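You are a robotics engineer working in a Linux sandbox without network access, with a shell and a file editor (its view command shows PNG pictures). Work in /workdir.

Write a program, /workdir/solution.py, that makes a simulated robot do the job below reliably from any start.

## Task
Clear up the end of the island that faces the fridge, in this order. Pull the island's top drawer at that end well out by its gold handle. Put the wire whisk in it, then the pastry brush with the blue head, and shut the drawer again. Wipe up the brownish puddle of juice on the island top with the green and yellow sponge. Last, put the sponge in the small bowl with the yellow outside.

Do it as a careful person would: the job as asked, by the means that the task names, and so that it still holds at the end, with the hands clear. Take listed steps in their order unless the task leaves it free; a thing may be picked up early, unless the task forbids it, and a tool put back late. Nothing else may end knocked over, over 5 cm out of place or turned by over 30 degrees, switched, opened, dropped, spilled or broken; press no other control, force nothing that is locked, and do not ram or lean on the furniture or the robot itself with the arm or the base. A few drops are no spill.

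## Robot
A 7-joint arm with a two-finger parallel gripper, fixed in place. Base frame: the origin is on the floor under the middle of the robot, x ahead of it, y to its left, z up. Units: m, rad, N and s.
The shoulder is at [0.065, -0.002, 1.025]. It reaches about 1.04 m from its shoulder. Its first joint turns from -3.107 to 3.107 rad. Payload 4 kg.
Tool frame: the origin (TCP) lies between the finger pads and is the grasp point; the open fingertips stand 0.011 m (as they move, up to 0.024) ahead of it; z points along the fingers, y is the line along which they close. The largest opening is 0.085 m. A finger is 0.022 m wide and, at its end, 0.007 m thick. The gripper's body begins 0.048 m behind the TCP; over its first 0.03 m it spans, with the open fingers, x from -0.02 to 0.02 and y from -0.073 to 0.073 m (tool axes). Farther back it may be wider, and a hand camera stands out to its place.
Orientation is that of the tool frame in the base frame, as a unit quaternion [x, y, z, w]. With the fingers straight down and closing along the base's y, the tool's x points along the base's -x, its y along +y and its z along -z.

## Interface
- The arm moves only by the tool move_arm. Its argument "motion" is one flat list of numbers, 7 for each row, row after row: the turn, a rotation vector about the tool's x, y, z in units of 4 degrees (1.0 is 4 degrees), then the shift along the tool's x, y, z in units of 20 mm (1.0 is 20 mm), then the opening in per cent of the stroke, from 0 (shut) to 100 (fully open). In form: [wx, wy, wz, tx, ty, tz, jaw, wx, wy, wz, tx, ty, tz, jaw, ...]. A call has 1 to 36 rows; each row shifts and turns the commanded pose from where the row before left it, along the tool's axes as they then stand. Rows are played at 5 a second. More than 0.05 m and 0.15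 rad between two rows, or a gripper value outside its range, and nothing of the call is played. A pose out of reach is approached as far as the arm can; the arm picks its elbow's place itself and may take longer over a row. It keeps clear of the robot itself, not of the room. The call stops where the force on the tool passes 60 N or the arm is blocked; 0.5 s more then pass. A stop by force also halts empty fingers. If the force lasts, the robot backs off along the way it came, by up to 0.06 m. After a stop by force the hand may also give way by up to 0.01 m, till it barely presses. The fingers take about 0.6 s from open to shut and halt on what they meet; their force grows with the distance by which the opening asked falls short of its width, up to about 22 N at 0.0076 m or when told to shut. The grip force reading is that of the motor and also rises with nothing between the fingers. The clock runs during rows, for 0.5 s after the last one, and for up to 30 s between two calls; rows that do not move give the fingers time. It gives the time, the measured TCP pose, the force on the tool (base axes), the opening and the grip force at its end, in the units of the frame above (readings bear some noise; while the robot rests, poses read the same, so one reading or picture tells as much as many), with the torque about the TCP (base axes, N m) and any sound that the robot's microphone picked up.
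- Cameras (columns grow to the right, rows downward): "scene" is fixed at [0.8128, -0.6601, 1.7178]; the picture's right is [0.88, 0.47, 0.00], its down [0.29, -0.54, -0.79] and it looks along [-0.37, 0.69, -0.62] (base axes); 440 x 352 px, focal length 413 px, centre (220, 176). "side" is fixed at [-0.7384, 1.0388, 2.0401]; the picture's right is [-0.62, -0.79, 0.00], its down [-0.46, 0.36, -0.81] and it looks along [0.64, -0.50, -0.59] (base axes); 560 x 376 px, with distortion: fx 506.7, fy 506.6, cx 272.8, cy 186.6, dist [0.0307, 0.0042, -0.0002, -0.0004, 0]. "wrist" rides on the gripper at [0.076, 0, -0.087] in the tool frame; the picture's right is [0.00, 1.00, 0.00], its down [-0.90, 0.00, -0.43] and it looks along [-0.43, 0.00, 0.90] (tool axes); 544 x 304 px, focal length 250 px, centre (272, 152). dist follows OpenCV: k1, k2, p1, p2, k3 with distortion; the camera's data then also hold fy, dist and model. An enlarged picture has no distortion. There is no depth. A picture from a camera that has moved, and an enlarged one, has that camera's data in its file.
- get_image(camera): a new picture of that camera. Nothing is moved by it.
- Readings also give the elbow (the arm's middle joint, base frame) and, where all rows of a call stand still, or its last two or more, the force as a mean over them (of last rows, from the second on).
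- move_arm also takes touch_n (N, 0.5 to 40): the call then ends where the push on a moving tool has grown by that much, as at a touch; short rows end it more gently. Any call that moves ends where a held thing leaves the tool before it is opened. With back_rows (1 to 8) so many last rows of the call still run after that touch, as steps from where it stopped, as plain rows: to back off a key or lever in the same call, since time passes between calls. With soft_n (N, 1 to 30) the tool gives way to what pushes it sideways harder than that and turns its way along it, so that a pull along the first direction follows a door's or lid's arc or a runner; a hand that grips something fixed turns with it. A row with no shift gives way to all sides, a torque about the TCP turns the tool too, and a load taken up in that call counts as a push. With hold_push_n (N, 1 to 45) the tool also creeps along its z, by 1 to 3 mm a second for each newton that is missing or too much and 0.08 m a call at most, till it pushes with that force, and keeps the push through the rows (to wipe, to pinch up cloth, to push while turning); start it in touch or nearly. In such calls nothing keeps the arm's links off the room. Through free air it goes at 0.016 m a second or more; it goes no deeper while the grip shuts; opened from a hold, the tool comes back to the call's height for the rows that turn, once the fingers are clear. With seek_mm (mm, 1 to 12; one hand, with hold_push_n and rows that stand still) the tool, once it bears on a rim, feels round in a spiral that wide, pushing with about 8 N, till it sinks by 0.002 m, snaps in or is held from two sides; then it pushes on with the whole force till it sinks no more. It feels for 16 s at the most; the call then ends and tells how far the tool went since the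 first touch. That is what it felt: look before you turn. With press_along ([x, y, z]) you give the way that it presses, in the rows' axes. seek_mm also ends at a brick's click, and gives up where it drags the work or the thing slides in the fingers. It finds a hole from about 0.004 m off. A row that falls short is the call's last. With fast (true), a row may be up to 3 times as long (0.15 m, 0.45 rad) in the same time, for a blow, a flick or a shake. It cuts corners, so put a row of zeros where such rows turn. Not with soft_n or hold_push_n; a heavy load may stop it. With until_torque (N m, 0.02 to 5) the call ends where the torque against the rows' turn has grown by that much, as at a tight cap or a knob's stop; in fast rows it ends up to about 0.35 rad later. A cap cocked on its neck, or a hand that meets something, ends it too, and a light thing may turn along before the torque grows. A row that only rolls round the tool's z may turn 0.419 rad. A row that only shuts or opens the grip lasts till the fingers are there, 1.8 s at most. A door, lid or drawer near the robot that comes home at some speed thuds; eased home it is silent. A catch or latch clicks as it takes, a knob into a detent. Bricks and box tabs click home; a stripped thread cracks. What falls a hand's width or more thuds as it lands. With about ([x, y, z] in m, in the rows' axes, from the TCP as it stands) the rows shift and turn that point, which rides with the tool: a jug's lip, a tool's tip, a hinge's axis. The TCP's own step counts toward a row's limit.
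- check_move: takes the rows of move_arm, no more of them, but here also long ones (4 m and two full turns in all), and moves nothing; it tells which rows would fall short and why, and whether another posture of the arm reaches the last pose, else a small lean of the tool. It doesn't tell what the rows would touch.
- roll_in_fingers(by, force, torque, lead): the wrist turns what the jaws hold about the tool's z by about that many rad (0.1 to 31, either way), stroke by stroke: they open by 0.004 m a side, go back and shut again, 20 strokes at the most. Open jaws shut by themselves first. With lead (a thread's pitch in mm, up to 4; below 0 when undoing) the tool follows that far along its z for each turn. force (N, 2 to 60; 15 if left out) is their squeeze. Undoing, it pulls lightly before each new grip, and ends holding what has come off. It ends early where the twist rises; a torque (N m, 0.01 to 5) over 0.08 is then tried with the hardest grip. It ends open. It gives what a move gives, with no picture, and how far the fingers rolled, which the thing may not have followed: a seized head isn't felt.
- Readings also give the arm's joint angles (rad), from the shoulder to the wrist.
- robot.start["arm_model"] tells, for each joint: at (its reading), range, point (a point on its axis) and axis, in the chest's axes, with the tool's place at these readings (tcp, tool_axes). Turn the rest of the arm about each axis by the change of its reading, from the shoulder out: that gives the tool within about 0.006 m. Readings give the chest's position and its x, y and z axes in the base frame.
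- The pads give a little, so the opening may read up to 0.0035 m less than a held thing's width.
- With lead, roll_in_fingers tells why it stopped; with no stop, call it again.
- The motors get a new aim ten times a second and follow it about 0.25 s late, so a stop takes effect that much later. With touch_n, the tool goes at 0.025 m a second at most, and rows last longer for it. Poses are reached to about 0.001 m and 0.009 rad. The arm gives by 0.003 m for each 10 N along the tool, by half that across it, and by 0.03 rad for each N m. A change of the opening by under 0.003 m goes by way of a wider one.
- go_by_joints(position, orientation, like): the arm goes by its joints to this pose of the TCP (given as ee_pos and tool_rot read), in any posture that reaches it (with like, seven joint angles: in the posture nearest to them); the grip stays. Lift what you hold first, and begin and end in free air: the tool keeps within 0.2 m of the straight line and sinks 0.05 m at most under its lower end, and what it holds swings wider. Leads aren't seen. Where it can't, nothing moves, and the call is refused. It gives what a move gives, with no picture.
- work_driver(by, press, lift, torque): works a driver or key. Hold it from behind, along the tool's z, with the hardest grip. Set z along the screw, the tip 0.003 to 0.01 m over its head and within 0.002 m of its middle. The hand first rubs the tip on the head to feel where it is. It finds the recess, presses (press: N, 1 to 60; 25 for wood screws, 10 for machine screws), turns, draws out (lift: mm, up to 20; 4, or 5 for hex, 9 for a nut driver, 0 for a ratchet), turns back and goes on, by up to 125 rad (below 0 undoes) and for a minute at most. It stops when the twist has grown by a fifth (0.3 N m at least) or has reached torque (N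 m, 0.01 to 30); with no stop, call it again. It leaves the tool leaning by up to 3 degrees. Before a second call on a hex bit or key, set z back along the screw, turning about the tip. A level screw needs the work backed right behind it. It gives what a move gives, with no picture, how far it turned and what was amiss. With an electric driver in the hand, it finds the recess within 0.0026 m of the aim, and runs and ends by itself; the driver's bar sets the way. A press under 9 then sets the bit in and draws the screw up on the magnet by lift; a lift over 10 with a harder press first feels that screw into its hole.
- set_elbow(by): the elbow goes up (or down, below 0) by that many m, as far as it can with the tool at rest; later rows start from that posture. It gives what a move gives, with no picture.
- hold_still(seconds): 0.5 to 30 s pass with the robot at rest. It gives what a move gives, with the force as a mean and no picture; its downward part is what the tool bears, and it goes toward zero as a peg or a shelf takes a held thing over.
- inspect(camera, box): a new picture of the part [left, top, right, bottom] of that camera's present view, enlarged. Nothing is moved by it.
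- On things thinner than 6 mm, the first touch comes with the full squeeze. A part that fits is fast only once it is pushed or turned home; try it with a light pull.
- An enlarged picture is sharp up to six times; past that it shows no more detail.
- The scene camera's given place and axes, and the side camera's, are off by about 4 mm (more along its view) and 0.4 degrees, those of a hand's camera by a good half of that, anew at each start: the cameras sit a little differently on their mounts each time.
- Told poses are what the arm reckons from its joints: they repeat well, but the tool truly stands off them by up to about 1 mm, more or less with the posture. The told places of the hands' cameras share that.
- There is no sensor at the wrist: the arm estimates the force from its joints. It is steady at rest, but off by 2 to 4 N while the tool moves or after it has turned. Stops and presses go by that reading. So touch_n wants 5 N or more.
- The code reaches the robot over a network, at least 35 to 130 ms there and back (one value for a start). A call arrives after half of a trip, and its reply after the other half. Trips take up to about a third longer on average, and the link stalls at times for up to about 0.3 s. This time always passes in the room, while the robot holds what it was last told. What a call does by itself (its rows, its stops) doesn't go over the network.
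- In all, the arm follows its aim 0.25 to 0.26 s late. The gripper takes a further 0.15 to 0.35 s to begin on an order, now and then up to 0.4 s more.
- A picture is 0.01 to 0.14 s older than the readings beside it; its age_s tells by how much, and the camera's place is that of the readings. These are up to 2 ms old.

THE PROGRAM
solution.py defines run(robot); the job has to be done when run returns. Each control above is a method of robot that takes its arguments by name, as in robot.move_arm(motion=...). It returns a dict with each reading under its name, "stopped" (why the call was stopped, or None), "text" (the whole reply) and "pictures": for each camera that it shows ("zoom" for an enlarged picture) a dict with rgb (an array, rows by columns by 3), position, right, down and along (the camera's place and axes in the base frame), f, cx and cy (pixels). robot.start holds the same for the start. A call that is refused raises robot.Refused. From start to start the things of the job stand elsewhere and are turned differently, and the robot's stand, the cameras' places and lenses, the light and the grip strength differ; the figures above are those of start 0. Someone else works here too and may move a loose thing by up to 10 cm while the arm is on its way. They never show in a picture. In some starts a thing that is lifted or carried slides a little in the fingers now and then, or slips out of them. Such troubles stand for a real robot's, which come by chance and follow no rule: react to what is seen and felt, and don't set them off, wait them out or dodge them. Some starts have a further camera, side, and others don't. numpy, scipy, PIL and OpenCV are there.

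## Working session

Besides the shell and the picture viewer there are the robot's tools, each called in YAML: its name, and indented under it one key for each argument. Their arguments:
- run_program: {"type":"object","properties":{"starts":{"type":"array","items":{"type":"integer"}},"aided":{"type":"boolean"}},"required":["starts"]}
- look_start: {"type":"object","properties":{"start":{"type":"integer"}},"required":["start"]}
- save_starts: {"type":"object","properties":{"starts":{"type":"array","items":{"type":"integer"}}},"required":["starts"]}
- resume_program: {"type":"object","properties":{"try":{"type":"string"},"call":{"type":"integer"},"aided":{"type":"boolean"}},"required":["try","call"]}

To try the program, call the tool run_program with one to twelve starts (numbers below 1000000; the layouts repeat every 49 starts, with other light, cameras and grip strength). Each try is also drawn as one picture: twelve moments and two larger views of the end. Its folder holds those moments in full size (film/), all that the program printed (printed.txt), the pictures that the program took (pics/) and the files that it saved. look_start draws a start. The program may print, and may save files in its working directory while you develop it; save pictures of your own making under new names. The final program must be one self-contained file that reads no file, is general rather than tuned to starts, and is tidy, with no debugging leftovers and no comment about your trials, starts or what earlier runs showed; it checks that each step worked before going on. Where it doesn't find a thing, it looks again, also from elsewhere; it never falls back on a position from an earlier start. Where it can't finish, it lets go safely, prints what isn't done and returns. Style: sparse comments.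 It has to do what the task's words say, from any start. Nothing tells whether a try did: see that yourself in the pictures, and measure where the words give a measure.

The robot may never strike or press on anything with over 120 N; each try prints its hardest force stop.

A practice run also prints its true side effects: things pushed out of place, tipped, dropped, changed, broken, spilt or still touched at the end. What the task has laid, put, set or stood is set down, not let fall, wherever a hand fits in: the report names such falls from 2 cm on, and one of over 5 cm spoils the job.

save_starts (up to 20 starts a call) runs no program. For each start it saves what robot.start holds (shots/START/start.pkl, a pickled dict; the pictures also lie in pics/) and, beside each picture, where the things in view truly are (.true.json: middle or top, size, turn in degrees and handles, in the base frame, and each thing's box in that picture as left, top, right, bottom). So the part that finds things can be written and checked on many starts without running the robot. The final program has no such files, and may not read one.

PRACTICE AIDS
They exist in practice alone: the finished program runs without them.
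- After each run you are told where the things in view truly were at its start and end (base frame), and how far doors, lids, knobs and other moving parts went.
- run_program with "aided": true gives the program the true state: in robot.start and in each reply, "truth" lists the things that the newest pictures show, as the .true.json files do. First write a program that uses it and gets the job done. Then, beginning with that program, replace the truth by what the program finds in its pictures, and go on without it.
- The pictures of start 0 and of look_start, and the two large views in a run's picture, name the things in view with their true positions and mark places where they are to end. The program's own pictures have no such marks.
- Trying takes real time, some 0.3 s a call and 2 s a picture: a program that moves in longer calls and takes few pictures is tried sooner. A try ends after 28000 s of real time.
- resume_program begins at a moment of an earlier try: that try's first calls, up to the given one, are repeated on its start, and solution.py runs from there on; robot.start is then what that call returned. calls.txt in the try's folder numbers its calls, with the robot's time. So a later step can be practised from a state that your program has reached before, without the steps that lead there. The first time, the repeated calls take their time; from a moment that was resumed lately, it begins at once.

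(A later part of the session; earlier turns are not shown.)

View /workdir/dev/v.png

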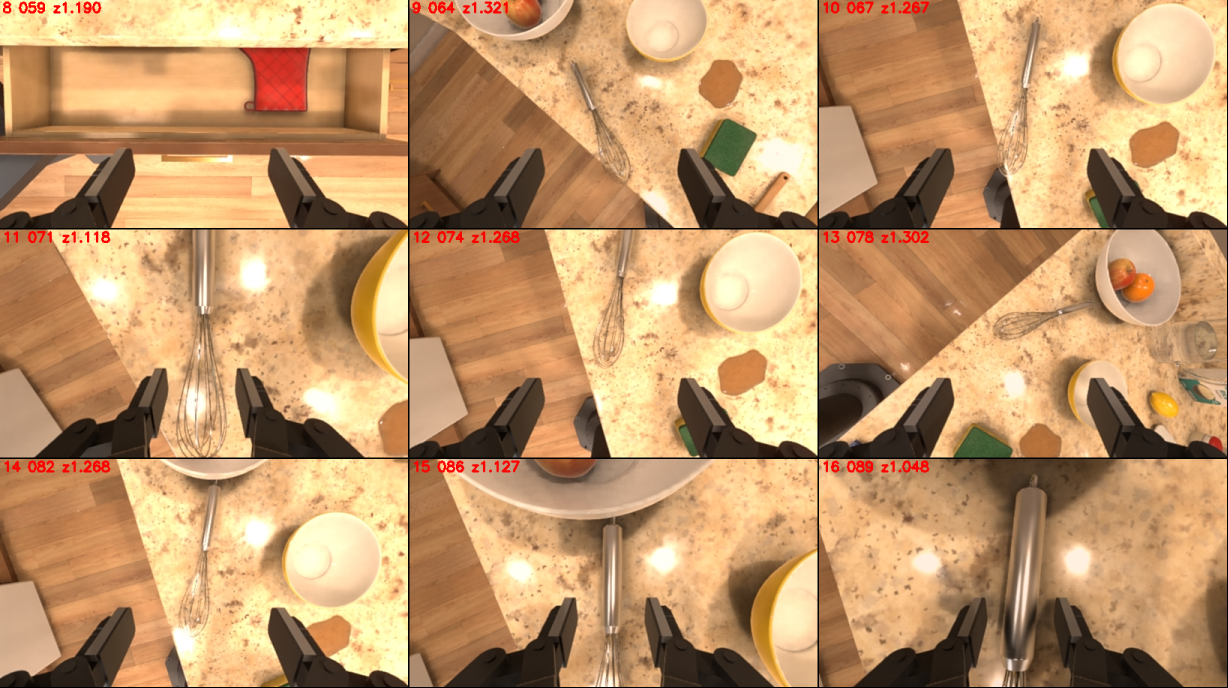

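View /workdir/runs/054_start1150/film.png

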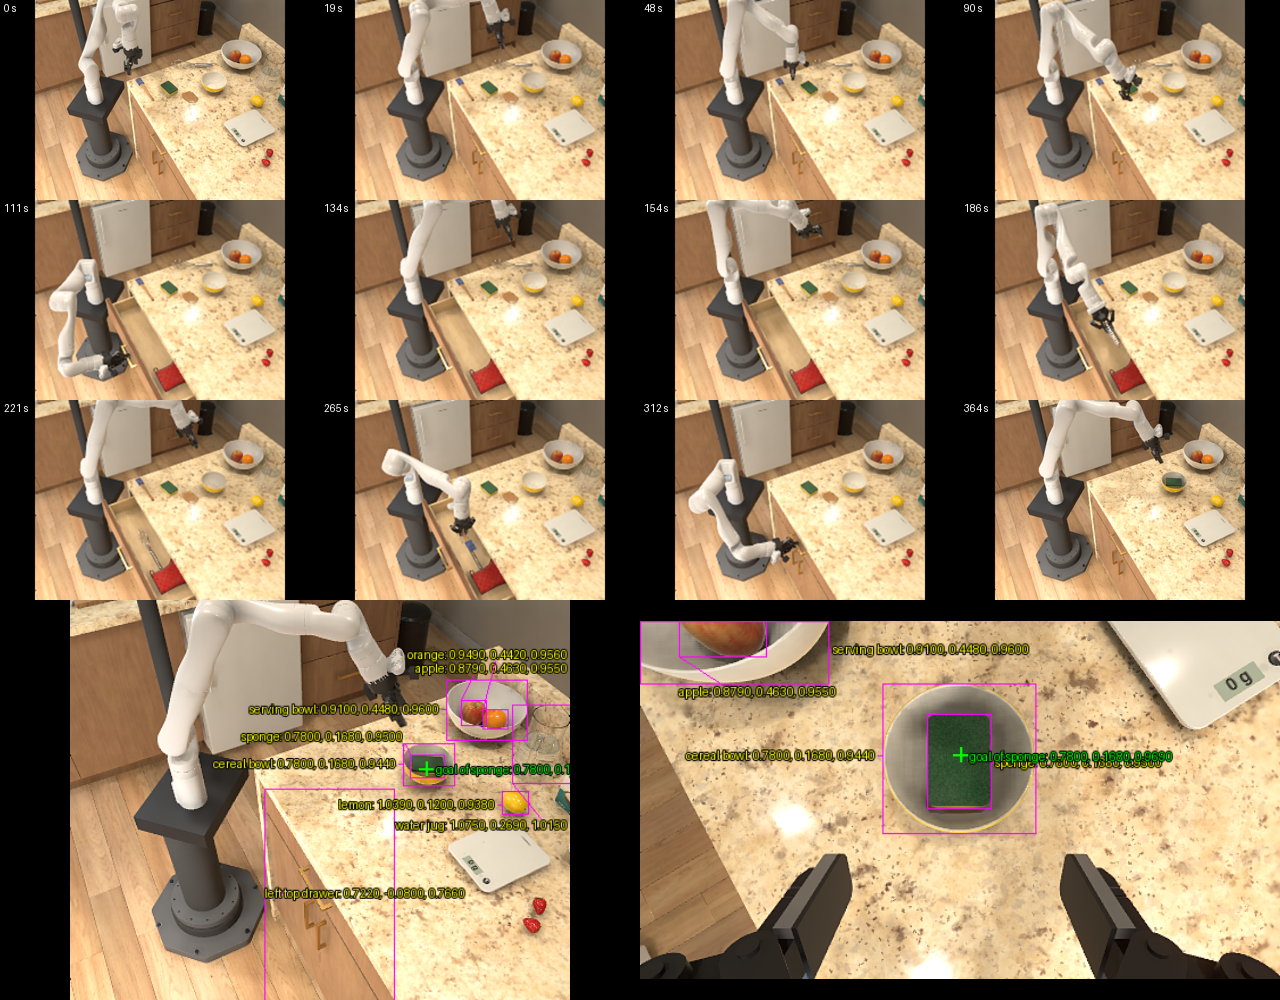

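run_program:
  starts: [1156,1157,1158,1159,1160,1161,1162,1163,1164,1165,1166,1167]

```text
start 1156: the program ran to its end; ended at 300 s after 133 calls; force stops 0; side effects: none; picture: runs/055_start1156/film.png
truly, at the start (base frame, m): left top drawer middle [0.722, 0.132, 0.766], slid to 0.0 (shut 0.0, open 0.46); whisk middle [0.551, 0.504, 0.937], turned 48.0 degrees; pastry brush middle [0.51, 0.307, 0.916], turned 53.0 degrees; sponge middle [0.626, 0.155, 0.926]; cereal bowl middle [0.765, 0.487, 0.944], turned -138.0 degrees
truly, at the end (base frame, m): left top drawer middle [0.722, 0.132, 0.766], slid to 0.0 (shut 0.0, open 0.46); whisk middle [0.543, 0.214, 0.769], turned 135.0 degrees; pastry brush middle [0.637, 0.089, 0.748], turned -45.0 degrees; sponge middle [0.766, 0.489, 0.951]; cereal bowl middle [0.765, 0.487, 0.944], turned -138.0 degrees; apple middle [0.868, 0.675, 0.955], turned -45.0 degrees; serving bowl middle [0.898, 0.658, 0.96], turned -45.0 degrees; orange middle [0.936, 0.65, 0.956], turned -6.0 degrees; water jug middle [1.075, 0.481, 1.015], turned -105.0 degrees; lemon middle [1.039, 0.333, 0.938], turned -45.0 degrees
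truly, parts that move: left top drawer slides from 0 (shut) to 460 (open) mm: 0 at the start, 0 to 197 on the way, 0 at the end; kitchen scale tare button slides from 0 (shut) to 2 (open) mm: -0 at the start, -0 to -0 on the way, -0 at the end; right pantry door turns from 0 (shut) to 105 (open) degrees: 0 at the start, 0 to 0 on the way, 0 at the end; left pantry door turns from 0 (shut) to 95 (open) degrees: 0 at the start, 0 to 0 on the way, 0 at the end
All done.

start 1157: the program ran to its end; ended at 290 s after 122 calls; force stops 0; side effects: none; picture: runs/055_start1157/film.png
truly, at the start (base frame, m): left top drawer middle [0.793, -0.151, 0.766], slid to 0.0 (shut 0.0, open 0.46); whisk middle [0.696, 0.209, 0.937], turned 135.0 degrees; pastry brush middle [0.486, -0.07, 0.916], turned -92.0 degrees; sponge middle [0.626, -0.155, 0.926]; cereal bowl middle [0.927, 0.086, 0.944], turned 151.0 degrees
truly, at the end (base frame, m): left top drawer middle [0.793, -0.151, 0.766], slid to -0.0 (shut 0.0, open 0.46); whisk middle [0.771, 0.037, 0.769], turned 134.0 degrees; pastry brush middle [0.679, -0.175, 0.748], turned -45.0 degrees; sponge middle [0.931, 0.086, 0.951]; cereal bowl middle [0.927, 0.086, 0.944], turned 151.0 degrees; lemon middle [1.11, 0.05, 0.938], turned -45.0 degrees; serving bowl middle [0.969, 0.375, 0.96], turned -45.0 degrees; apple middle [0.939, 0.392, 0.955], turned -45.0 degrees; orange middle [1.007, 0.367, 0.956], turned -6.0 degrees; water jug middle [1.145, 0.198, 1.015], turned -105.0 degrees; kitchen scale middle [1.089, -0.141, 0.919], turned -45.0 degrees
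truly, parts that move: left top drawer slides from 0 (shut) to 460 (open) mm: 0 at the start, 0 to 400.3 on the way, -0 at the end; left pantry door turns from 0 (shut) to 95 (open) degrees: 0 at the start, 0 to 0 on the way, 0 at the end; right pantry door turns from 0 (shut) to 105 (open) degrees: 0 at the start, 0 to 0 on the way, 0 at the end; kitchen scale tare button slides from 0 (shut) to 2 (open) mm: -0 at the start, -0 to -0 on the way, -0 at the end; dial turns from 0 (shut) to 355 (open) degrees: 0 at the start, 0 to 0 on the way, 0 at the end
All done.

start 1158: the program ran to its end; ended at 300 s after 128 calls; force stops 0; side effects: none; picture: runs/055_start1158/film.png
truly, at the start (base frame, m): left top drawer middle [0.722, -0.009, 0.766], slid to 0.0 (shut 0.0, open 0.46); whisk middle [0.549, 0.298, 0.937], turned -152.0 degrees; pastry brush middle [0.438, 0.127, 0.916], turned -45.0 degrees; sponge middle [0.415, 0.056, 0.926]; cereal bowl middle [0.795, 0.291, 0.944], turned -140.0 degrees
truly, at the end (base frame, m): left top drawer middle [0.722, -0.009, 0.766], slid to 0.0 (shut 0.0, open 0.46); whisk middle [0.59, 0.052, 0.769], turned -39.0 degrees; pastry brush middle [0.559, 0.025, 0.748], turned 135.0 degrees; sponge middle [0.797, 0.29, 0.951]; cereal bowl middle [0.795, 0.291, 0.944], turned -140.0 degrees; apple middle [0.868, 0.534, 0.955], turned -45.0 degrees; serving bowl middle [0.898, 0.517, 0.96], turned -45.0 degrees; orange middle [0.936, 0.509, 0.956], turned -6.0 degrees; lemon middle [1.039, 0.191, 0.938], turned -45.0 degrees; water jug middle [1.075, 0.34, 1.015], turned -105.0 degrees
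truly, parts that move: left top drawer slides from 0 (shut) to 460 (open) mm: 0 at the start, 0 to 197.1 on the way, 0 at the end; kitchen scale tare button slides from 0 (shut) to 2 (open) mm: -0 at the start, -0 to -0 on the way, -0 at the end; right pantry door turns from 0 (shut) to 105 (open) degrees: 0 at the start, 0 to 0 on the way, 0 at the end; left pantry door turns from 0 (shut) to 95 (open) degrees: 0 at the start, 0 to 0 on the way, 0 at the end
All done.

start 1159: the program ran to its end; ended at 173 s after 83 calls; force stops 0; side effects: none; picture: runs/055_start1159/film.png
truly, at the start (base frame, m): left top drawer middle [0.652, 0.132, 0.766], slid to 0.0 (shut 0.0, open 0.46); whisk middle [0.544, 0.526, 0.937], turned 45.0 degrees; pastry brush middle [0.393, 0.177, 0.916], turned -178.0 degrees; sponge middle [0.528, 0.369, 0.926]; cereal bowl middle [0.657, 0.46, 0.944], turned 39.0 degrees
truly, at the end (base frame, m): left top drawer middle [0.652, 0.132, 0.766], slid to 0.0 (shut 0.0, open 0.46); whisk middle [0.544, 0.526, 0.937], turned 45.0 degrees; pastry brush middle [0.393, 0.177, 0.916], turned -178.0 degrees; sponge middle [0.658, 0.461, 0.95]; cereal bowl middle [0.657, 0.46, 0.944], turned 39.0 degrees; apple middle [0.797, 0.675, 0.955], turned -45.0 degrees; serving bowl middle [0.827, 0.658, 0.96], turned -45.0 degrees; orange middle [0.865, 0.65, 0.956], turned -6.0 degrees; lemon middle [0.969, 0.333, 0.938], turned -45.0 degrees
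truly, parts that move: left top drawer slides from 0 (shut) to 460 (open) mm: 0 at the start, 0 to 97 on the way, 0 at the end; kitchen scale tare button slides from 0 (shut) to 2 (open) mm: -0 at the start, -0 to -0 on the way, -0 at the end; left pantry door turns from 0 (shut) to 95 (open) degrees: 0 at the start, 0 to 0 on the way, 0 at the end; right pantry door turns from 0 (shut) to 105 (open) degrees: 0 at the start, 0 to 0 on the way, 0 at the end; dial turns from 0 (shut) to 355 (open) degrees: 0 at the start, 0 to 0 on the way, 0 at the end
Not done: pulling the drawer well out and putting the whisk and the brush in (it meets the robot's pedestal after 0.10 m, too little for the hand)

start 1160: the program ran to its end; ended at 284 s after 120 calls; force stops 0; side effects: none; picture: runs/055_start1160/film.png
truly, at the start (base frame, m): left top drawer middle [0.793, 0.061, 0.766], slid to 0.0 (shut 0.0, open 0.46); whisk middle [0.7, 0.46, 0.937], turned 45.0 degrees; pastry brush middle [0.646, 0.106, 0.916], turned 159.0 degrees; sponge middle [0.45, 0.218, 0.926]; cereal bowl middle [0.869, 0.306, 0.944], turned 73.0 degrees
truly, at the end (base frame, m): left top drawer middle [0.793, 0.061, 0.766], slid to 0.0 (shut 0.0, open 0.46); whisk middle [0.67, 0.194, 0.769], turned 135.0 degrees; pastry brush middle [0.687, 0.031, 0.748], turned -45.0 degrees; sponge middle [0.873, 0.308, 0.951]; cereal bowl middle [0.869, 0.306, 0.944], turned 73.0 degrees; lemon middle [1.11, 0.262, 0.938], turned -45.0 degrees; serving bowl middle [0.969, 0.587, 0.96], turned -45.0 degrees; apple middle [0.939, 0.604, 0.955], turned -45.0 degrees; water jug middle [1.146, 0.41, 1.015], turned -105.0 degrees; orange middle [1.007, 0.579, 0.956],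 turned -6.0 degrees; kitchen scale middle [1.089, 0.071, 0.919], turned -45.0 degrees
truly, parts that move: left top drawer slides from 0 (shut) to 460 (open) mm: 0 at the start, 0 to 297.1 on the way, 0 at the end; kitchen scale tare button slides from 0 (shut) to 2 (open) mm: -0 at the start, -0 to -0 on the way, -0 at the end; right pantry door turns from 0 (shut) to 105 (open) degrees: 0 at the start, 0 to 0 on the way, 0 at the end; left pantry door turns from 0 (shut) to 95 (open) degrees: 0 at the start, 0 to 0 on the way, 0 at the end
All done.

start 1161: the program ran to its end; ended at 317 s after 149 calls; force stops 0; side effects: none; picture: runs/055_start1161/film.png
truly, at the start (base frame, m): left top drawer middle [0.318, 0.604, 0.766], slid to 0.0 (shut 0.0, open 0.46); whisk middle [0.029, 0.831, 0.937], turned 0.0 degrees; pastry brush middle [0.044, 0.432, 0.916], turned 170.0 degrees; sponge middle [0.065, 0.563, 0.926]; cereal bowl middle [0.277, 0.83, 0.944], turned 166.0 degrees
truly, at the end (base frame, m): left top drawer middle [0.318, 0.604, 0.766], slid to 0.0 (shut 0.0, open 0.46); whisk middle [0.254, 0.538, 0.767], turned -5.0 degrees; pastry brush middle [0.175, 0.496, 0.748], turned -179.0 degrees; sponge middle [0.277, 0.832, 0.951]; cereal bowl middle [0.277, 0.83, 0.944], turned 166.0 degrees; lemon middle [0.4, 0.97, 0.938], turned 0.0 degrees; kitchen scale middle [0.52, 0.82, 0.919], turned 0.0 degrees; kitchen scale tare button middle [0.575, 0.734, 0.929], slid to -0.0 (shut 0.0, open 0.002); water jug middle [0.32, 1.1, 1.015], turned -60.0 degrees; serving bowl middle [0.07, 1.1, 0.96], turned 0.0 degrees
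truly, parts that move: left top drawer slides from 0 (shut) to 460 (open) mm: 0 at the start, 0 to 182.5 on the way, 0 at the end; kitchen scale tare button slides from 0 (shut) to 2 (open) mm: -0 at the start, -0 to -0 on the way, -0 at the end; right pantry door turns from 0 (shut) to 105 (open) degrees: 0 at the start, 0 to 0 on the way, 0 at the end; left pantry door turns from 0 (shut) to 95 (open) degrees: 0 at the start, 0 to 0 on the way, 0 at the end; dial turns from 0 (shut) to 355 (open) degrees: 0 at the start, 0 to 0 on the way, 0 at the end
All done.

start 1162: the program ran to its end; ended at 289 s after 128 calls; force stops 0; side effects: none; picture: runs/055_start1162/film.png
truly, at the start (base frame, m): left top drawer middle [0.652, 0.274, 0.766], slid to 0.0 (shut 0.0, open 0.46); whisk middle [0.558, 0.672, 0.937], turned 45.0 degrees; pastry brush middle [0.474, 0.3, 0.916], turned -46.0 degrees; sponge middle [0.346, 0.443, 0.926]; cereal bowl middle [0.669, 0.57, 0.944], turned 84.0 degrees
truly, at the end (base frame, m): left top drawer middle [0.652, 0.274, 0.766], slid to 0.0 (shut 0.0, open 0.46); whisk middle [0.522, 0.308, 0.769], turned 139.0 degrees; pastry brush middle [0.562, 0.222, 0.748], turned -45.0 degrees; sponge middle [0.671, 0.573, 0.951]; cereal bowl middle [0.669, 0.57, 0.944], turned 84.0 degrees; apple middle [0.797, 0.816, 0.955], turned -45.0 degrees; serving bowl middle [0.827, 0.799, 0.96], turned -45.0 degrees; lemon middle [0.969, 0.474, 0.938], turned -45.0 degrees; orange middle [0.865, 0.791, 0.956], turned -6.0 degrees
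truly, parts that move: left top drawer slides from 0 (shut) to 460 (open) mm: 0 at the start, 0 to 181.7 on the way, 0 at the end; kitchen scale tare button slides from 0 (shut) to 2 (open) mm: -0 at the start, -0 to -0 on the way, -0 at the end; right pantry door turns from 0 (shut) to 105 (open) degrees: 0 at the start, 0 to 0 on the way, 0 at the end; left pantry door turns from 0 (shut) to 95 (open) degrees: 0 at the start, 0 to 0 on the way, 0 at the end
All done.

start 1163: the program ran to its end; ended at 296 s after 131 calls; force stops 0; side effects: none; picture: runs/055_start1163/film.png
truly, at the start (base frame, m): left top drawer middle [0.722, 0.061, 0.766], slid to 0.0 (shut 0.0, open 0.46); whisk middle [0.629, 0.46, 0.937], turned 45.0 degrees; pastry brush middle [0.39, 0.189, 0.916], turned 160.0 degrees; sponge middle [0.68, 0.347, 0.926]; cereal bowl middle [0.849, 0.238, 0.944], turned -142.0 degrees
truly, at the end (base frame, m): left top drawer middle [0.722, 0.061, 0.766], slid to 0.0 (shut 0.0, open 0.46); whisk middle [0.568, 0.12, 0.769], turned 135.0 degrees; pastry brush middle [0.662, -0.008, 0.748], turned -45.0 degrees; sponge middle [0.85, 0.237, 0.95]; cereal bowl middle [0.849, 0.238, 0.944], turned -142.0 degrees; lemon middle [1.039, 0.262, 0.938], turned -45.0 degrees; kitchen scale middle [1.018, 0.071, 0.919], turned -45.0 degrees; kitchen scale tare button middle [0.996, -0.029, 0.929], slid to -0.0 (shut 0.0, open 0.002); water jug middle [1.075, 0.41, 1.015], turned -105.0 degrees; serving bowl middle [0.898, 0.587, 0.96], turned -45.0 degrees
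truly, parts that move: left top drawer slides from 0 (shut) to 460 (open) mm: 0 at the start, 0 to 197.1 on the way, 0 at the end; kitchen scale tare button slides from 0 (shut) to 2 (open) mm: -0 at the start, -0 to -0 on the way, -0 at the end; right pantry door turns from 0 (shut) to 105 (open) degrees: 0 at the start, 0 to 0 on the way, 0 at the end; left pantry door turns from 0 (shut) to 95 (open) degrees: 0 at the start, 0 to 0 on the way, 0 at the end; dial turns from 0 (shut) to 355 (open) degrees: 0 at the start, 0 to 0 on the way, 0 at the end
All done.

start 1164: the program ran to its end; ended at 189 s after 87 calls; force stops 0; side effects: none; picture: runs/055_start1164/film.png
truly, at the start (base frame, m): left top drawer middle [0.652, 0.132, 0.766], slid to 0.0 (shut 0.0, open 0.46); whisk middle [0.558, 0.531, 0.937], turned 45.0 degrees; pastry brush middle [0.452, 0.164, 0.916], turned 38.0 degrees; sponge middle [0.397, 0.349, 0.926]; cereal bowl middle [0.644, 0.434, 0.944], turned 43.0 degrees
truly, at the end (base frame, m): left top drawer middle [0.652, 0.132, 0.766], slid to 0.0 (shut 0.0, open 0.46); whisk middle [0.558, 0.531, 0.937], turned 45.0 degrees; pastry brush middle [0.452, 0.164, 0.916], turned 38.0 degrees; sponge middle [0.645, 0.433, 0.95]; cereal bowl middle [0.644, 0.434, 0.944], turned 43.0 degrees; apple middle [0.797, 0.675, 0.955], turned -45.0 degrees; serving bowl middle [0.827, 0.658, 0.96], turned -45.0 degrees; orange middle [0.865, 0.65, 0.956], turned -6.0 degrees; lemon middle [0.969, 0.333, 0.938], turned -45.0 degrees; water jug middle [1.004, 0.481, 1.015], turned -105.0 degrees
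truly, parts that move: left top drawer slides from 0 (shut) to 460 (open) mm: 0 at the start, 0 to 97 on the way, 0 at the end; kitchen scale tare button slides from 0 (shut) to 2 (open) mm: -0 at the start, -0 to -0 on the way, -0 at the end; right pantry door turns from 0 (shut) to 105 (open) degrees: 0 at the start, 0 to 0 on the way, 0 at the end; left pantry door turns from 0 (shut) to 95 (open) degrees: 0 at the start, 0 to 0 on the way, 0 at the end
Not done: pulling the drawer well out and putting the whisk and the brush in (it meets the robot's pedestal after 0.10 m, too little for the hand)

start 1165: the program ran to its end; ended at 291 s after 124 calls; force stops 0; side effects: none; picture: runs/055_start1165/film.png
truly, at the start (base frame, m): left top drawer middle [0.793, 0.062, 0.766], slid to 0.0 (shut 0.0, open 0.46); whisk middle [0.7, 0.46, 0.937], turned 45.0 degrees; pastry brush middle [0.435, 0.26, 0.916], turned 42.0 degrees; sponge middle [0.495, 0.146, 0.926]; cereal bowl middle [0.866, 0.297, 0.944], turned 30.0 degrees
truly, at the end (base frame, m): left top drawer middle [0.793, 0.061, 0.766], slid to 0.0002 (shut 0.0, open 0.46); whisk middle [0.67, 0.2, 0.769], turned 134.0 degrees; pastry brush middle [0.651, 0.066, 0.748], turned 135.0 degrees; sponge middle [0.868, 0.299, 0.951]; cereal bowl middle [0.866, 0.297, 0.944], turned 30.0 degrees; lemon middle [1.11, 0.262, 0.938], turned -45.0 degrees; serving bowl middle [0.969, 0.587, 0.96], turned -45.0 degrees; apple middle [0.939, 0.604, 0.955], turned -45.0 degrees; water jug middle [1.145, 0.411, 1.015], turned -105.0 degrees; kitchen scale middle [1.089, 0.071, 0.919], turned -45.0 degrees; orange middle [1.007, 0.579, 0.956], turned -6.0 degrees
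truly, parts that move: left top drawer slides from 0 (shut) to 460 (open) mm: 0 at the start, 0 to 297 on the way, 0.2 at the end; kitchen scale tare button slides from 0 (shut) to 2 (open) mm: -0 at the start, -0 to -0 on the way, -0 at the end; right pantry door turns from 0 (shut) to 105 (open) degrees: 0 at the start, 0 to 0 on the way, 0 at the end; left pantry door turns from 0 (shut) to 95 (open) degrees: 0 at the start, 0 to 0 on the way, 0 at the end
All done.

start 1166: the program ran to its end; ended at 187 s after 88 calls; force stops 0; side effects: none; picture: runs/055_start1166/film.png
truly, at the start (base frame, m): left top drawer middle [0.418, 0.504, 0.766], slid to 0.0 (shut 0.0, open 0.46); whisk middle [0.07, 0.72, 0.937], turned 90.0 degrees; pastry brush middle [0.18, 0.361, 0.916], turned 20.0 degrees; sponge middle [0.077, 0.505, 0.926]; cereal bowl middle [0.319, 0.735, 0.944], turned 58.0 degrees
truly, at the end (base frame, m): left top drawer middle [0.418, 0.504, 0.766], slid to 0.0 (shut 0.0, open 0.46); whisk middle [0.07, 0.72, 0.937], turned 90.0 degrees; pastry brush middle [0.18, 0.361, 0.916], turned 20.0 degrees; sponge middle [0.32, 0.737, 0.951]; cereal bowl middle [0.319, 0.735, 0.944], turned 58.0 degrees; lemon middle [0.5, 0.87, 0.938], turned 0.0 degrees; kitchen scale middle [0.62, 0.72, 0.919], turned 0.0 degrees; water jug middle [0.42, 1.0, 1.015], turned -60.0 degrees; serving bowl middle [0.17, 1.0, 0.96], turned 0.0 degrees; apple middle [0.137, 0.991, 0.955], turned 0.0 degrees; orange middle [0.203, 1.021, 0.956], turned 39.0 degrees; kitchen scale tare button middle [0.675, 0.634, 0.929], slid to -0.0 (shut 0.0, open 0.002)
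truly, parts that move: left top drawer slides from 0 (shut) to 460 (open) mm: 0 at the start, 0 to 82.5 on the way, 0 at the end; right pantry door turns from 0 (shut) to 105 (open) degrees: 0 at the start, 0 to 0 on the way, 0 at the end; left pantry door turns from 0 (shut) to 95 (open) degrees: 0 at the start, 0 to 0 on the way, 0 at the end; kitchen scale tare button slides from 0 (shut) to 2 (open) mm: -0 at the start, -0 to -0 on the way, -0 at the end; dial turns from 0 (shut) to 355 (open) degrees: 0 at the start, 0 to 0 on the way, 0 at the end
Not done: pulling the drawer well out and putting the whisk and the brush in (it meets the robot's pedestal after 0.08 m, too little for the hand)

start 1167: the program ran to its end; ended at 292 s after 134 calls; force stops 0; side effects: none; picture: runs/055_start1167/film.png
truly, at the start (base frame, m): left top drawer middle [0.652, 0.273, 0.766], slid to 0.0 (shut 0.0, open 0.46); whisk middle [0.53, 0.639, 0.937], turned 49.0 degrees; pastry brush middle [0.445, 0.302, 0.916], turned -142.0 degrees; sponge middle [0.347, 0.446, 0.926]; cereal bowl middle [0.707, 0.594, 0.944], turned -45.0 degrees
truly, at the end (base frame, m): left top drawer middle [0.652, 0.273, 0.766], slid to 0.0 (shut 0.0, open 0.46); whisk middle [0.549, 0.28, 0.769], turned 139.0 degrees; pastry brush middle [0.585, 0.199, 0.748], turned -45.0 degrees; sponge middle [0.708, 0.597, 0.95]; cereal bowl middle [0.707, 0.594, 0.944], turned -45.0 degrees; apple middle [0.797, 0.816, 0.955], turned -45.0 degrees; serving bowl middle [0.827, 0.799, 0.96], turned -45.0 degrees; lemon middle [0.969, 0.474, 0.938], turned -45.0 degrees; orange middle [0.866, 0.791, 0.956], turned -6.0 degrees; water jug middle [1.004, 0.622,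 1.015], turned -105.0 degrees
truly, parts that move: left top drawer slides from 0 (shut) to 460 (open) mm: 0 at the start, 0 to 181.8 on the way, 0 at the end; kitchen scale tare button slides from 0 (shut) to 2 (open) mm: -0 at the start, -0 to -0 on the way, -0 at the end; right pantry door turns from 0 (shut) to 105 (open) degrees: 0 at the start, 0 to 0 on the way, 0 at the end; left pantry door turns from 0 (shut) to 95 (open) degrees: 0 at the start, 0 to 0 on the way, 0 at the end; dial turns from 0 (shut) to 355 (open) degrees: 0 at the start, 0 to 0 on the way, 0 at the end
All done.
```

run_program:
  starts: [1168,1169,1170,1171,1172,1173,1174,1175,1176,1177,1178,1179]

```text
start 1168: the program ran to its end; ended at 319 s after 141 calls; force stops 0; side effects: none; picture: runs/056_start1168/film.png
truly, at the start (base frame, m): left top drawer middle [0.654, -0.268, 0.766], slid to 0.0 (shut 0.0, open 0.46); whisk middle [0.87, 0.08, 0.937], turned 0.0 degrees; pastry brush middle [0.523, 0.058, 0.916], turned -56.0 degrees; sponge middle [0.804, -0.017, 0.926]; cereal bowl middle [0.874, -0.224, 0.944], turned 112.0 degrees
truly, at the end (base frame, m): left top drawer middle [0.654, -0.268, 0.766], slid to 0.0 (shut 0.0, open 0.46); whisk middle [0.653, -0.117, 0.769], turned 90.0 degrees; pastry brush middle [0.556, -0.234, 0.748], turned 90.0 degrees; sponge middle [0.876, -0.224, 0.95]; cereal bowl middle [0.874, -0.224, 0.944], turned 112.0 degrees; lemon middle [1.02, -0.35, 0.938], turned -90.0 degrees; kitchen scale middle [0.87, -0.47, 0.919], turned -90.0 degrees; kitchen scale tare button middle [0.784, -0.525, 0.929], slid to -0.0 (shut 0.0, open 0.002); water jug middle [1.15, -0.27, 1.015], turned -150.0 degrees
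truly, parts that move: left top drawer slides from 0 (shut) to 460 (open) mm: 0 at the start, 0 to 285.5 on the way, 0 at the end; kitchen scale tare button slides from 0 (shut) to 2 (open) mm: -0 at the start, -0 to -0 on the way, -0 at the end; right pantry door turns from 0 (shut) to 105 (open) degrees: 0 at the start, 0 to 0 on the way, 0 at the end; left pantry door turns from 0 (shut) to 95 (open) degrees: 0 at the start, 0 to 0 on the way, 0 at the end; dial turns from 0 (shut) to 355 (open) degrees: 0 at the start, 0 to 0 on the way, 0 at the end; blender speed dial turns from 0 (shut) to 120 (open) degrees: 0 at the start, 0 to 0 on the way, 0 at the end
All done.

start 1169: the program ran to its end; ended at 328 s after 146 calls; force stops 0; side effects: sponge was let fall 5 cm into its place; picture: runs/056_start1169/film.png
truly, at the start (base frame, m): left top drawer middle [0.718, 0.554, 0.766], slid to 0.0 (shut 0.0, open 0.46); whisk middle [0.37, 0.77, 0.937], turned 90.0 degrees; pastry brush middle [0.66, 0.436, 0.916], turned 31.0 degrees; sponge middle [0.376, 0.551, 0.926]; cereal bowl middle [0.623, 0.793, 0.944], turned 81.0 degrees
truly, at the end (base frame, m): left top drawer middle [0.718, 0.554, 0.766], slid to 0.0 (shut 0.0, open 0.46); whisk middle [0.584, 0.664, 0.769], turned -1.0 degrees; pastry brush middle [0.542, 0.457, 0.748], turned 179.0 degrees; sponge middle [0.618, 0.813, 0.959]; cereal bowl middle [0.623, 0.793, 0.944], turned 80.0 degrees; lemon middle [0.8, 0.92, 0.938], turned 0.0 degrees; apple middle [0.437, 1.041, 0.955], turned 0.0 degrees; serving bowl middle [0.47, 1.05, 0.96], turned 0.0 degrees; orange middle [0.503, 1.071, 0.956], turned 39.0 degrees; water jug middle [0.72, 1.05, 1.015],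 turned -60.0 degrees; kitchen scale middle [0.92, 0.77, 0.919], turned 0.0 degrees
truly, parts that move: left top drawer slides from 0 (shut) to 460 (open) mm: 0 at the start, 0 to 395.3 on the way, 0 at the end; left pantry door turns from 0 (shut) to 95 (open) degrees: 0 at the start, 0 to 0 on the way, 0 at the end; right pantry door turns from 0 (shut) to 105 (open) degrees: 0 at the start, 0 to 0 on the way, 0 at the end; dial turns from 0 (shut) to 355 (open) degrees: 0 at the start, 0 to 0 on the way, 0 at the end
Trying again: the arm finds no way there.
All done.

start 1170: the program ran to its end; ended at 291 s after 138 calls; force stops 0; side effects: none; picture: runs/056_start1170/film.png
truly, at the start (base frame, m): left top drawer middle [0.518, 0.604, 0.766], slid to 0.0 (shut 0.0, open 0.46); whisk middle [0.17, 0.82, 0.937], turned 90.0 degrees; pastry brush middle [0.342, 0.49, 0.916], turned -67.0 degrees; sponge middle [0.161, 0.593, 0.926]; cereal bowl middle [0.425, 0.885, 0.944], turned -5.0 degrees
truly, at the end (base frame, m): left top drawer middle [0.518, 0.604, 0.766], slid to 0.0 (shut 0.0, open 0.46); whisk middle [0.364, 0.527, 0.769], turned 179.0 degrees; pastry brush middle [0.524, 0.506, 0.748], turned 0.0 degrees; sponge middle [0.425, 0.889, 0.951]; cereal bowl middle [0.425, 0.885, 0.944], turned -5.0 degrees; lemon middle [0.6, 0.97, 0.938], turned 0.0 degrees; serving bowl middle [0.27, 1.1, 0.96], turned 0.0 degrees; apple middle [0.237, 1.091, 0.955], turned 0.0 degrees; water jug middle [0.52, 1.1, 1.015], turned -60.0 degrees; orange middle [0.303, 1.121, 0.956], turned 39.0 degrees; kitchen scale middle [0.72, 0.82, 0.919], turned 0.0 degrees
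truly, parts that move: left top drawer slides from 0 (shut) to 460 (open) mm: 0 at the start, 0 to 182.5 on the way, 0 at the end; kitchen scale tare button slides from 0 (shut) to 2 (open) mm: -0 at the start, -0 to -0 on the way, -0 at the end; left pantry door turns from 0 (shut) to 95 (open) degrees: 0 at the start, 0 to 0 on the way, 0 at the end; right pantry door turns from 0 (shut) to 105 (open) degrees: 0 at the start, 0 to 0 on the way, 0 at the end; dial turns from 0 (shut) to 355 (open) degrees: 0 at the start, 0 to 0 on the way, 0 at the end
All done.

start 1171: the program ran to its end; ended at 294 s after 133 calls; force stops 0; side effects: none; picture: runs/056_start1171/film.png
truly, at the start (base frame, m): left top drawer middle [0.468, 0.654, 0.766], slid to 0.0 (shut 0.0, open 0.46); whisk middle [0.12, 0.87, 0.937], turned 90.0 degrees; pastry brush middle [0.319, 0.506, 0.916], turned -105.0 degrees; sponge middle [0.083, 0.657, 0.926]; cereal bowl middle [0.25, 0.924, 0.944], turned -3.0 degrees
truly, at the end (base frame, m): left top drawer middle [0.468, 0.654, 0.766], slid to 0.0 (shut 0.0, open 0.46); whisk middle [0.317, 0.611, 0.769], turned -177.0 degrees; pastry brush middle [0.437, 0.58, 0.748], turned 1.0 degrees; sponge middle [0.25, 0.931, 0.952]; cereal bowl middle [0.25, 0.924, 0.944], turned -3.0 degrees; apple middle [0.187, 1.141, 0.955], turned 0.0 degrees; serving bowl middle [0.22, 1.15, 0.96], turned 0.0 degrees; orange middle [0.253, 1.171, 0.956], turned 39.0 degrees; lemon middle [0.55, 1.02, 0.938], turned 0.0 degrees
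truly, parts that move: left top drawer slides from 0 (shut) to 460 (open) mm: 0 at the start, 0 to 232.5 on the way, 0 at the end; right pantry door turns from 0 (shut) to 105 (open) degrees: 0 at the start, 0 to 0 on the way, 0 at the end; left pantry door turns from 0 (shut) to 95 (open) degrees: 0 at the start, 0 to 0 on the way, 0 at the end; kitchen scale tare button slides from 0 (shut) to 2 (open) mm: -0 at the start, -0 to -0 on the way, -0 at the end
All done.

start 1172: the program ran to its end; ended at 172 s after 79 calls; force stops 0; side effects: none; picture: runs/056_start1172/film.png
truly, at the start (base frame, m): left top drawer middle [0.318, 0.504, 0.766], slid to 0.0 (shut 0.0, open 0.46); whisk middle [-0.009, 0.655, 0.937], turned -179.0 degrees; pastry brush middle [0.176, 0.345, 0.916], turned -3.0 degrees; sponge middle [0.257, 0.451, 0.926]; cereal bowl middle [0.281, 0.729, 0.944], turned -93.0 degrees
truly, at the end (base frame, m): left top drawer middle [0.318, 0.504, 0.766], slid to 0.0 (shut 0.0, open 0.46); whisk middle [-0.009, 0.655, 0.937], turned -179.0 degrees; pastry brush middle [0.176, 0.345, 0.916], turned -3.0 degrees; sponge middle [0.28, 0.731, 0.95]; cereal bowl middle [0.281, 0.729, 0.944], turned -93.0 degrees; lemon middle [0.4, 0.87, 0.938], turned 0.0 degrees; kitchen scale middle [0.52, 0.72, 0.919], turned 0.0 degrees; kitchen scale tare button middle [0.575, 0.634, 0.929], slid to -0.0 (shut 0.0, open 0.002); water jug middle [0.32, 1.0, 1.015], turned -60.0 degrees; serving bowl middle [0.07, 1.0, 0.96], turned 0.0 degrees
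truly, parts that move: left top drawer slides from 0 (shut) to 460 (open) mm: 0 at the start, 0 to 82.5 on the way, 0 at the end; kitchen scale tare button slides from 0 (shut) to 2 (open) mm: -0 at the start, -0 to -0 on the way, -0 at the end; right pantry door turns from 0 (shut) to 105 (open) degrees: 0 at the start, 0 to 0 on the way, 0 at the end; left pantry door turns from 0 (shut) to 95 (open) degrees: 0 at the start, 0 to 0 on the way, 0 at the end; dial turns from 0 (shut) to 355 (open) degrees: 0 at the start, 0 to 0 on the way, 0 at the end; blender speed dial turns from 0 (shut) to 120 (open) degrees: 0 at the start, 0 to 0 on the way, 0 at the end
Not done: pulling the drawer well out and putting the whisk and the brush in (it meets the robot's pedestal after 0.08 m, too little for the hand)

start 1173: the program ran to its end; ended at 303 s after 134 calls; force stops 0; side effects: none; picture: runs/056_start1173/film.png
truly, at the start (base frame, m): left top drawer middle [0.368, 0.654, 0.766], slid to 0.0 (shut 0.0, open 0.46); whisk middle [0.02, 0.87, 0.937], turned 90.0 degrees; pastry brush middle [0.066, 0.506, 0.916], turned -133.0 degrees; sponge middle [0.055, 0.675, 0.926]; cereal bowl middle [0.276, 0.879, 0.944], turned 49.0 degrees
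truly, at the end (base frame, m): left top drawer middle [0.368, 0.654, 0.766], slid to 0.0 (shut 0.0, open 0.46); whisk middle [0.183, 0.608, 0.769], turned 180.0 degrees; pastry brush middle [0.332, 0.581, 0.748], turned 180.0 degrees; sponge middle [0.28, 0.881, 0.951]; cereal bowl middle [0.276, 0.879, 0.944], turned 49.0 degrees; lemon middle [0.45, 1.02, 0.938], turned 0.0 degrees; kitchen scale middle [0.57, 0.87, 0.919], turned 0.0 degrees; kitchen scale tare button middle [0.625, 0.784, 0.929], slid to -0.0 (shut 0.0, open 0.002)
truly, parts that move: left top drawer slides from 0 (shut) to 460 (open) mm: 0 at the start, 0 to 232.5 on the way, 0 at the end; kitchen scale tare button slides from 0 (shut) to 2 (open) mm: -0 at the start, -0 to -0 on the way, -0 at the end; right pantry door turns from 0 (shut) to 105 (open) degrees: 0 at the start, 0 to 0 on the way, 0 at the end; left pantry door turns from 0 (shut) to 95 (open) degrees: 0 at the start, 0 to 0 on the way, 0 at the end; dial turns from 0 (shut) to 355 (open) degrees: 0 at the start, 0 to 0 on the way, 0 at the end
All done.

start 1174: the program ran to its end; ended at 329 s after 146 calls; force stops 0; side effects: none; picture: runs/056_start1174/film.png
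truly, at the start (base frame, m): left top drawer middle [0.722, 0.132, 0.766], slid to 0.0 (shut 0.0, open 0.46); whisk middle [0.629, 0.531, 0.937], turned 45.0 degrees; pastry brush middle [0.493, 0.217, 0.916], turned 150.0 degrees; sponge middle [0.463, 0.388, 0.926]; cereal bowl middle [0.785, 0.415, 0.944], turned 111.0 degrees
truly, at the end (base frame, m): left top drawer middle [0.722, 0.132, 0.766], slid to 0.0 (shut 0.0, open 0.46); whisk middle [0.605, 0.169, 0.769], turned 137.0 degrees; pastry brush middle [0.615, 0.11, 0.748], turned -45.0 degrees; sponge middle [0.789, 0.417, 0.951]; cereal bowl middle [0.785, 0.415, 0.944], turned 111.0 degrees; apple middle [0.868, 0.675, 0.955], turned -45.0 degrees; serving bowl middle [0.898, 0.658, 0.96], turned -45.0 degrees; lemon middle [1.039, 0.333, 0.938], turned -45.0 degrees; orange middle [0.936, 0.65, 0.956], turned -6.0 degrees; water jug middle [1.075, 0.481, 1.015], turned -105.0 degrees; kitchen scale middle [1.018, 0.142, 0.919], turned -45.0 degrees
truly, parts that move: left top drawer slides from 0 (shut) to 460 (open) mm: 0 at the start, 0 to 197 on the way, 0 at the end; right pantry door turns from 0 (shut) to 105 (open) degrees: 0 at the start, 0 to 0 on the way, 0 at the end; left pantry door turns from 0 (shut) to 95 (open) degrees: 0 at the start, 0 to 0 on the way, 0 at the end; kitchen scale tare button slides from 0 (shut) to 2 (open) mm: -0 at the start, -0 to -0 on the way, -0 at the end
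Trying again: the whisk slipped out.
Trying again: the brush does not go into the drawer.
All done.

start 1175: the program ran to its end; ended at 319 s after 143 calls; force stops 0; side effects: none; picture: runs/056_start1175/film.png
truly, at the start (base frame, m): left top drawer middle [0.568, 0.554, 0.766], slid to 0.0 (shut 0.0, open 0.46); whisk middle [0.185, 0.751, 0.937], turned -77.0 degrees; pastry brush middle [0.355, 0.413, 0.916], turned 88.0 degrees; sponge middle [0.194, 0.4, 0.926]; cereal bowl middle [0.478, 0.775, 0.944], turned 82.0 degrees
truly, at the end (base frame, m): left top drawer middle [0.568, 0.553, 0.766], slid to 0.0006 (shut 0.0, open 0.46); whisk middle [0.394, 0.648, 0.769], turned -1.0 degrees; pastry brush middle [0.501, 0.453, 0.748], turned 0.0 degrees; sponge middle [0.48, 0.779, 0.951]; cereal bowl middle [0.478, 0.775, 0.944], turned 82.0 degrees; lemon middle [0.65, 0.92, 0.938], turned 0.0 degrees; kitchen scale middle [0.77, 0.77, 0.919], turned 0.0 degrees; apple middle [0.287, 1.041, 0.955], turned 0.0 degrees; serving bowl middle [0.32, 1.05, 0.96], turned 0.0 degrees
truly, parts that move: left top drawer slides from 0 (shut) to 460 (open) mm: 0 at the start, 0 to 402.4 on the way, 0.6 at the end; kitchen scale tare button slides from 0 (shut) to 2 (open) mm: -0 at the start, -0 to -0 on the way, -0 at the end; left pantry door turns from 0 (shut) to 95 (open) degrees: 0 at the start, 0 to 0 on the way, 0 at the end; right pantry door turns from 0 (shut) to 105 (open) degrees: 0 at the start, 0 to 0 on the way, 0 at the end; dial turns from 0 (shut) to 355 (open) degrees: 0 at the start, 0 to 0 on the way, 0 at the end
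All done.

start 1176: the program ran to its end; ended at 170 s after 85 calls; force stops 0; side effects: none; picture: runs/056_start1176/film.png
truly, at the start (base frame, m): left top drawer middle [0.581, 0.132, 0.766], slid to 0.0 (shut 0.0, open 0.46); whisk middle [0.462, 0.533, 0.937], turned -112.0 degrees; pastry brush middle [0.235, 0.259, 0.916], turned -33.0 degrees; sponge middle [0.342, 0.342, 0.926]; cereal bowl middle [0.697, 0.376, 0.944], turned 57.0 degrees; kitchen scale tare button middle [0.855, 0.042, 0.929], slid to -0.0 (shut 0.0, open 0.002)
truly, at the end (base frame, m): left top drawer middle [0.581, 0.132, 0.766], slid to 0.0 (shut 0.0, open 0.46); whisk middle [0.462, 0.533, 0.937], turned -112.0 degrees; pastry brush middle [0.235, 0.259, 0.916], turned -33.0 degrees; sponge middle [0.697, 0.377, 0.95]; cereal bowl middle [0.697, 0.376, 0.944], turned 57.0 degrees; lemon middle [0.898, 0.333, 0.938], turned -45.0 degrees; water jug middle [0.933, 0.481, 1.015], turned -105.0 degrees; kitchen scale middle [0.877, 0.142, 0.919], turned -45.0 degrees; serving bowl middle [0.756, 0.658, 0.96], turned -45.0 degrees; apple middle [0.726, 0.675, 0.955], turned -45.0 degrees; orange middle [0.795, 0.65, 0.956], turned -6.0 degrees; kitchen scale tare button middle [0.855, 0.042, 0.929], slid to -0.0 (shut 0.0, open 0.002)
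truly, parts that move: left top drawer slides from 0 (shut) to 460 (open) mm: 0 at the start, 0 to 31.7 on the way, 0 at the end; kitchen scale tare button slides from 0 (shut) to 2 (open) mm: -0 at the start, -0 to -0 on the way, -0 at the end; right pantry door turns from 0 (shut) to 105 (open) degrees: 0 at the start, 0 to 0 on the way, 0 at the end; left pantry door turns from 0 (shut) to 95 (open) degrees: 0 at the start, 0 to 0 on the way, 0 at the end; dial turns from 0 (shut) to 355 (open) degrees: 0 at the start, 0 to 0 on the way, 0 at the end
Not done: pulling the drawer well out and putting the whisk and the brush in (it meets the robot's pedestal after 0.03 m, too little for the hand)

start 1177: the program ran to its end; ended at 160 s after 77 calls; force stops 0; side effects: none; picture: runs/056_start1177/film.png
truly, at the start (base frame, m): left top drawer middle [0.418, 0.504, 0.766], slid to 0.0 (shut 0.0, open 0.46); whisk middle [0.082, 0.695, 0.937], turned -55.0 degrees; pastry brush middle [0.257, 0.393, 0.916], turned 114.0 degrees; sponge middle [0.057, 0.497, 0.926]; cereal bowl middle [0.304, 0.761, 0.944], turned -31.0 degrees
truly, at the end (base frame, m): left top drawer middle [0.418, 0.504, 0.766], slid to 0.0 (shut 0.0, open 0.46); whisk middle [0.082, 0.695, 0.937], turned -55.0 degrees; pastry brush middle [0.257, 0.393, 0.916], turned 114.0 degrees; sponge middle [0.306, 0.764, 0.951]; cereal bowl middle [0.304, 0.761, 0.944], turned -31.0 degrees; lemon middle [0.5, 0.87, 0.938], turned 0.0 degrees; water jug middle [0.42, 1.0, 1.015], turned -60.0 degrees; serving bowl middle [0.17, 1.0, 0.96], turned 0.0 degrees; apple middle [0.137, 0.991, 0.955], turned 0.0 degrees; orange middle [0.203, 1.021, 0.956], turned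 39.0 degrees; kitchen scale middle [0.62, 0.72, 0.919], turned 0.0 degrees
truly, parts that move: left top drawer slides from 0 (shut) to 460 (open) mm: 0 at the start, 0 to 82.5 on the way, 0 at the end; right pantry door turns from 0 (shut) to 105 (open) degrees: 0 at the start, 0 to 0 on the way, 0 at the end; left pantry door turns from 0 (shut) to 95 (open) degrees: 0 at the start, 0 to 0 on the way, 0 at the end; kitchen scale tare button slides from 0 (shut) to 2 (open) mm: -0 at the start, -0 to -0 on the way, -0 at the end; dial turns from 0 (shut) to 355 (open) degrees: 0 at the start, 0 to 0 on the way, 0 at the end
Not done: pulling the drawer well out and putting the whisk and the brush in (it meets the robot's pedestal after 0.08 m, too little for the hand)

start 1178: the program ran to its end; ended at 283 s after 122 calls; force stops 0; side effects: none; picture: runs/056_start1178/film.png
truly, at the start (base frame, m): left top drawer middle [0.468, 0.554, 0.766], slid to 0.0 (shut 0.0, open 0.46); whisk middle [0.136, 0.741, 0.937], turned 71.0 degrees; pastry brush middle [0.291, 0.414, 0.916], turned 92.0 degrees; sponge middle [0.154, 0.508, 0.926]; cereal bowl middle [0.392, 0.76, 0.944], turned -173.0 degrees
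truly, at the end (base frame, m): left top drawer middle [0.468, 0.554, 0.766], slid to 0.0 (shut 0.0, open 0.46); whisk middle [0.362, 0.535, 0.767], turned 107.0 degrees; pastry brush middle [0.293, 0.493, 0.748], turned 105.0 degrees; sponge middle [0.393, 0.763, 0.951]; cereal bowl middle [0.392, 0.76, 0.944], turned -173.0 degrees; lemon middle [0.55, 0.92, 0.938], turned 0.0 degrees; kitchen scale middle [0.67, 0.77, 0.919], turned 0.0 degrees; water jug middle [0.47, 1.05, 1.015], turned -60.0 degrees; kitchen scale tare button middle [0.725, 0.684, 0.929], slid to -0.0 (shut 0.0, open 0.002); serving bowl middle [0.22, 1.05, 0.96], turned 0.0 degrees; apple middle [0.187, 1.041, 0.955], turned 0.0 degrees
truly, parts that move: left top drawer slides from 0 (shut) to 460 (open) mm: 0 at the start, 0 to 132.5 on the way, 0 at the end; right pantry door turns from 0 (shut) to 105 (open) degrees: 0 at the start, 0 to 0 on the way, 0 at the end; left pantry door turns from 0 (shut) to 95 (open) degrees: 0 at the start, 0 to 0 on the way, 0 at the end; kitchen scale tare button slides from 0 (shut) to 2 (open) mm: -0 at the start, -0 to -0 on the way, -0 at the end; dial turns from 0 (shut) to 355 (open) degrees: 0 at the start, 0 to 0 on the way, 0 at the end
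All done.

start 1179: the program ran to its end; ended at 171 s after 86 calls; force stops 0; side effects: none; picture: runs/056_start1179/film.png
truly, at the start (base frame, m): left top drawer middle [0.581, 0.132, 0.766], slid to 0.0 (shut 0.0, open 0.46); whisk middle [0.476, 0.521, 0.937], turned -120.0 degrees; pastry brush middle [0.254, 0.248, 0.916], turned -69.0 degrees; sponge middle [0.357, 0.326, 0.926]; cereal bowl middle [0.641, 0.422, 0.944], turned -16.0 degrees
truly, at the end (base frame, m): left top drawer middle [0.581, 0.132, 0.766], slid to 0.0 (shut 0.0, open 0.46); whisk middle [0.476, 0.521, 0.937], turned -120.0 degrees; pastry brush middle [0.254, 0.248, 0.916], turned -69.0 degrees; sponge middle [0.644, 0.421, 0.95]; cereal bowl middle [0.641, 0.422, 0.944], turned -16.0 degrees; serving bowl middle [0.756, 0.658, 0.96], turned -45.0 degrees; apple middle [0.726, 0.675, 0.955], turned -45.0 degrees; lemon middle [0.898, 0.333, 0.938], turned -45.0 degrees; orange middle [0.795, 0.65, 0.956], turned -6.0 degrees; water jug middle [0.933, 0.481, 1.015], turned -105.0 degrees; kitchen scale middle [0.877, 0.142, 0.919], turned -45.0 degrees
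truly, parts that move: left top drawer slides from 0 (shut) to 460 (open) mm: 0 at the start, 0 to 31.7 on the way, 0 at the end; kitchen scale tare button slides from 0 (shut) to 2 (open) mm: -0 at the start, -0 to -0 on the way, -0 at the end; right pantry door turns from 0 (shut) to 105 (open) degrees: 0 at the start, 0 to 0 on the way, 0 at the end; left pantry door turns from 0 (shut) to 95 (open) degrees: 0 at the start, 0 to 0 on the way, 0 at the end
Not done: pulling the drawer well out and putting the whisk and the brush in (it meets the robot's pedestal after 0.03 m, too little for the hand)
```

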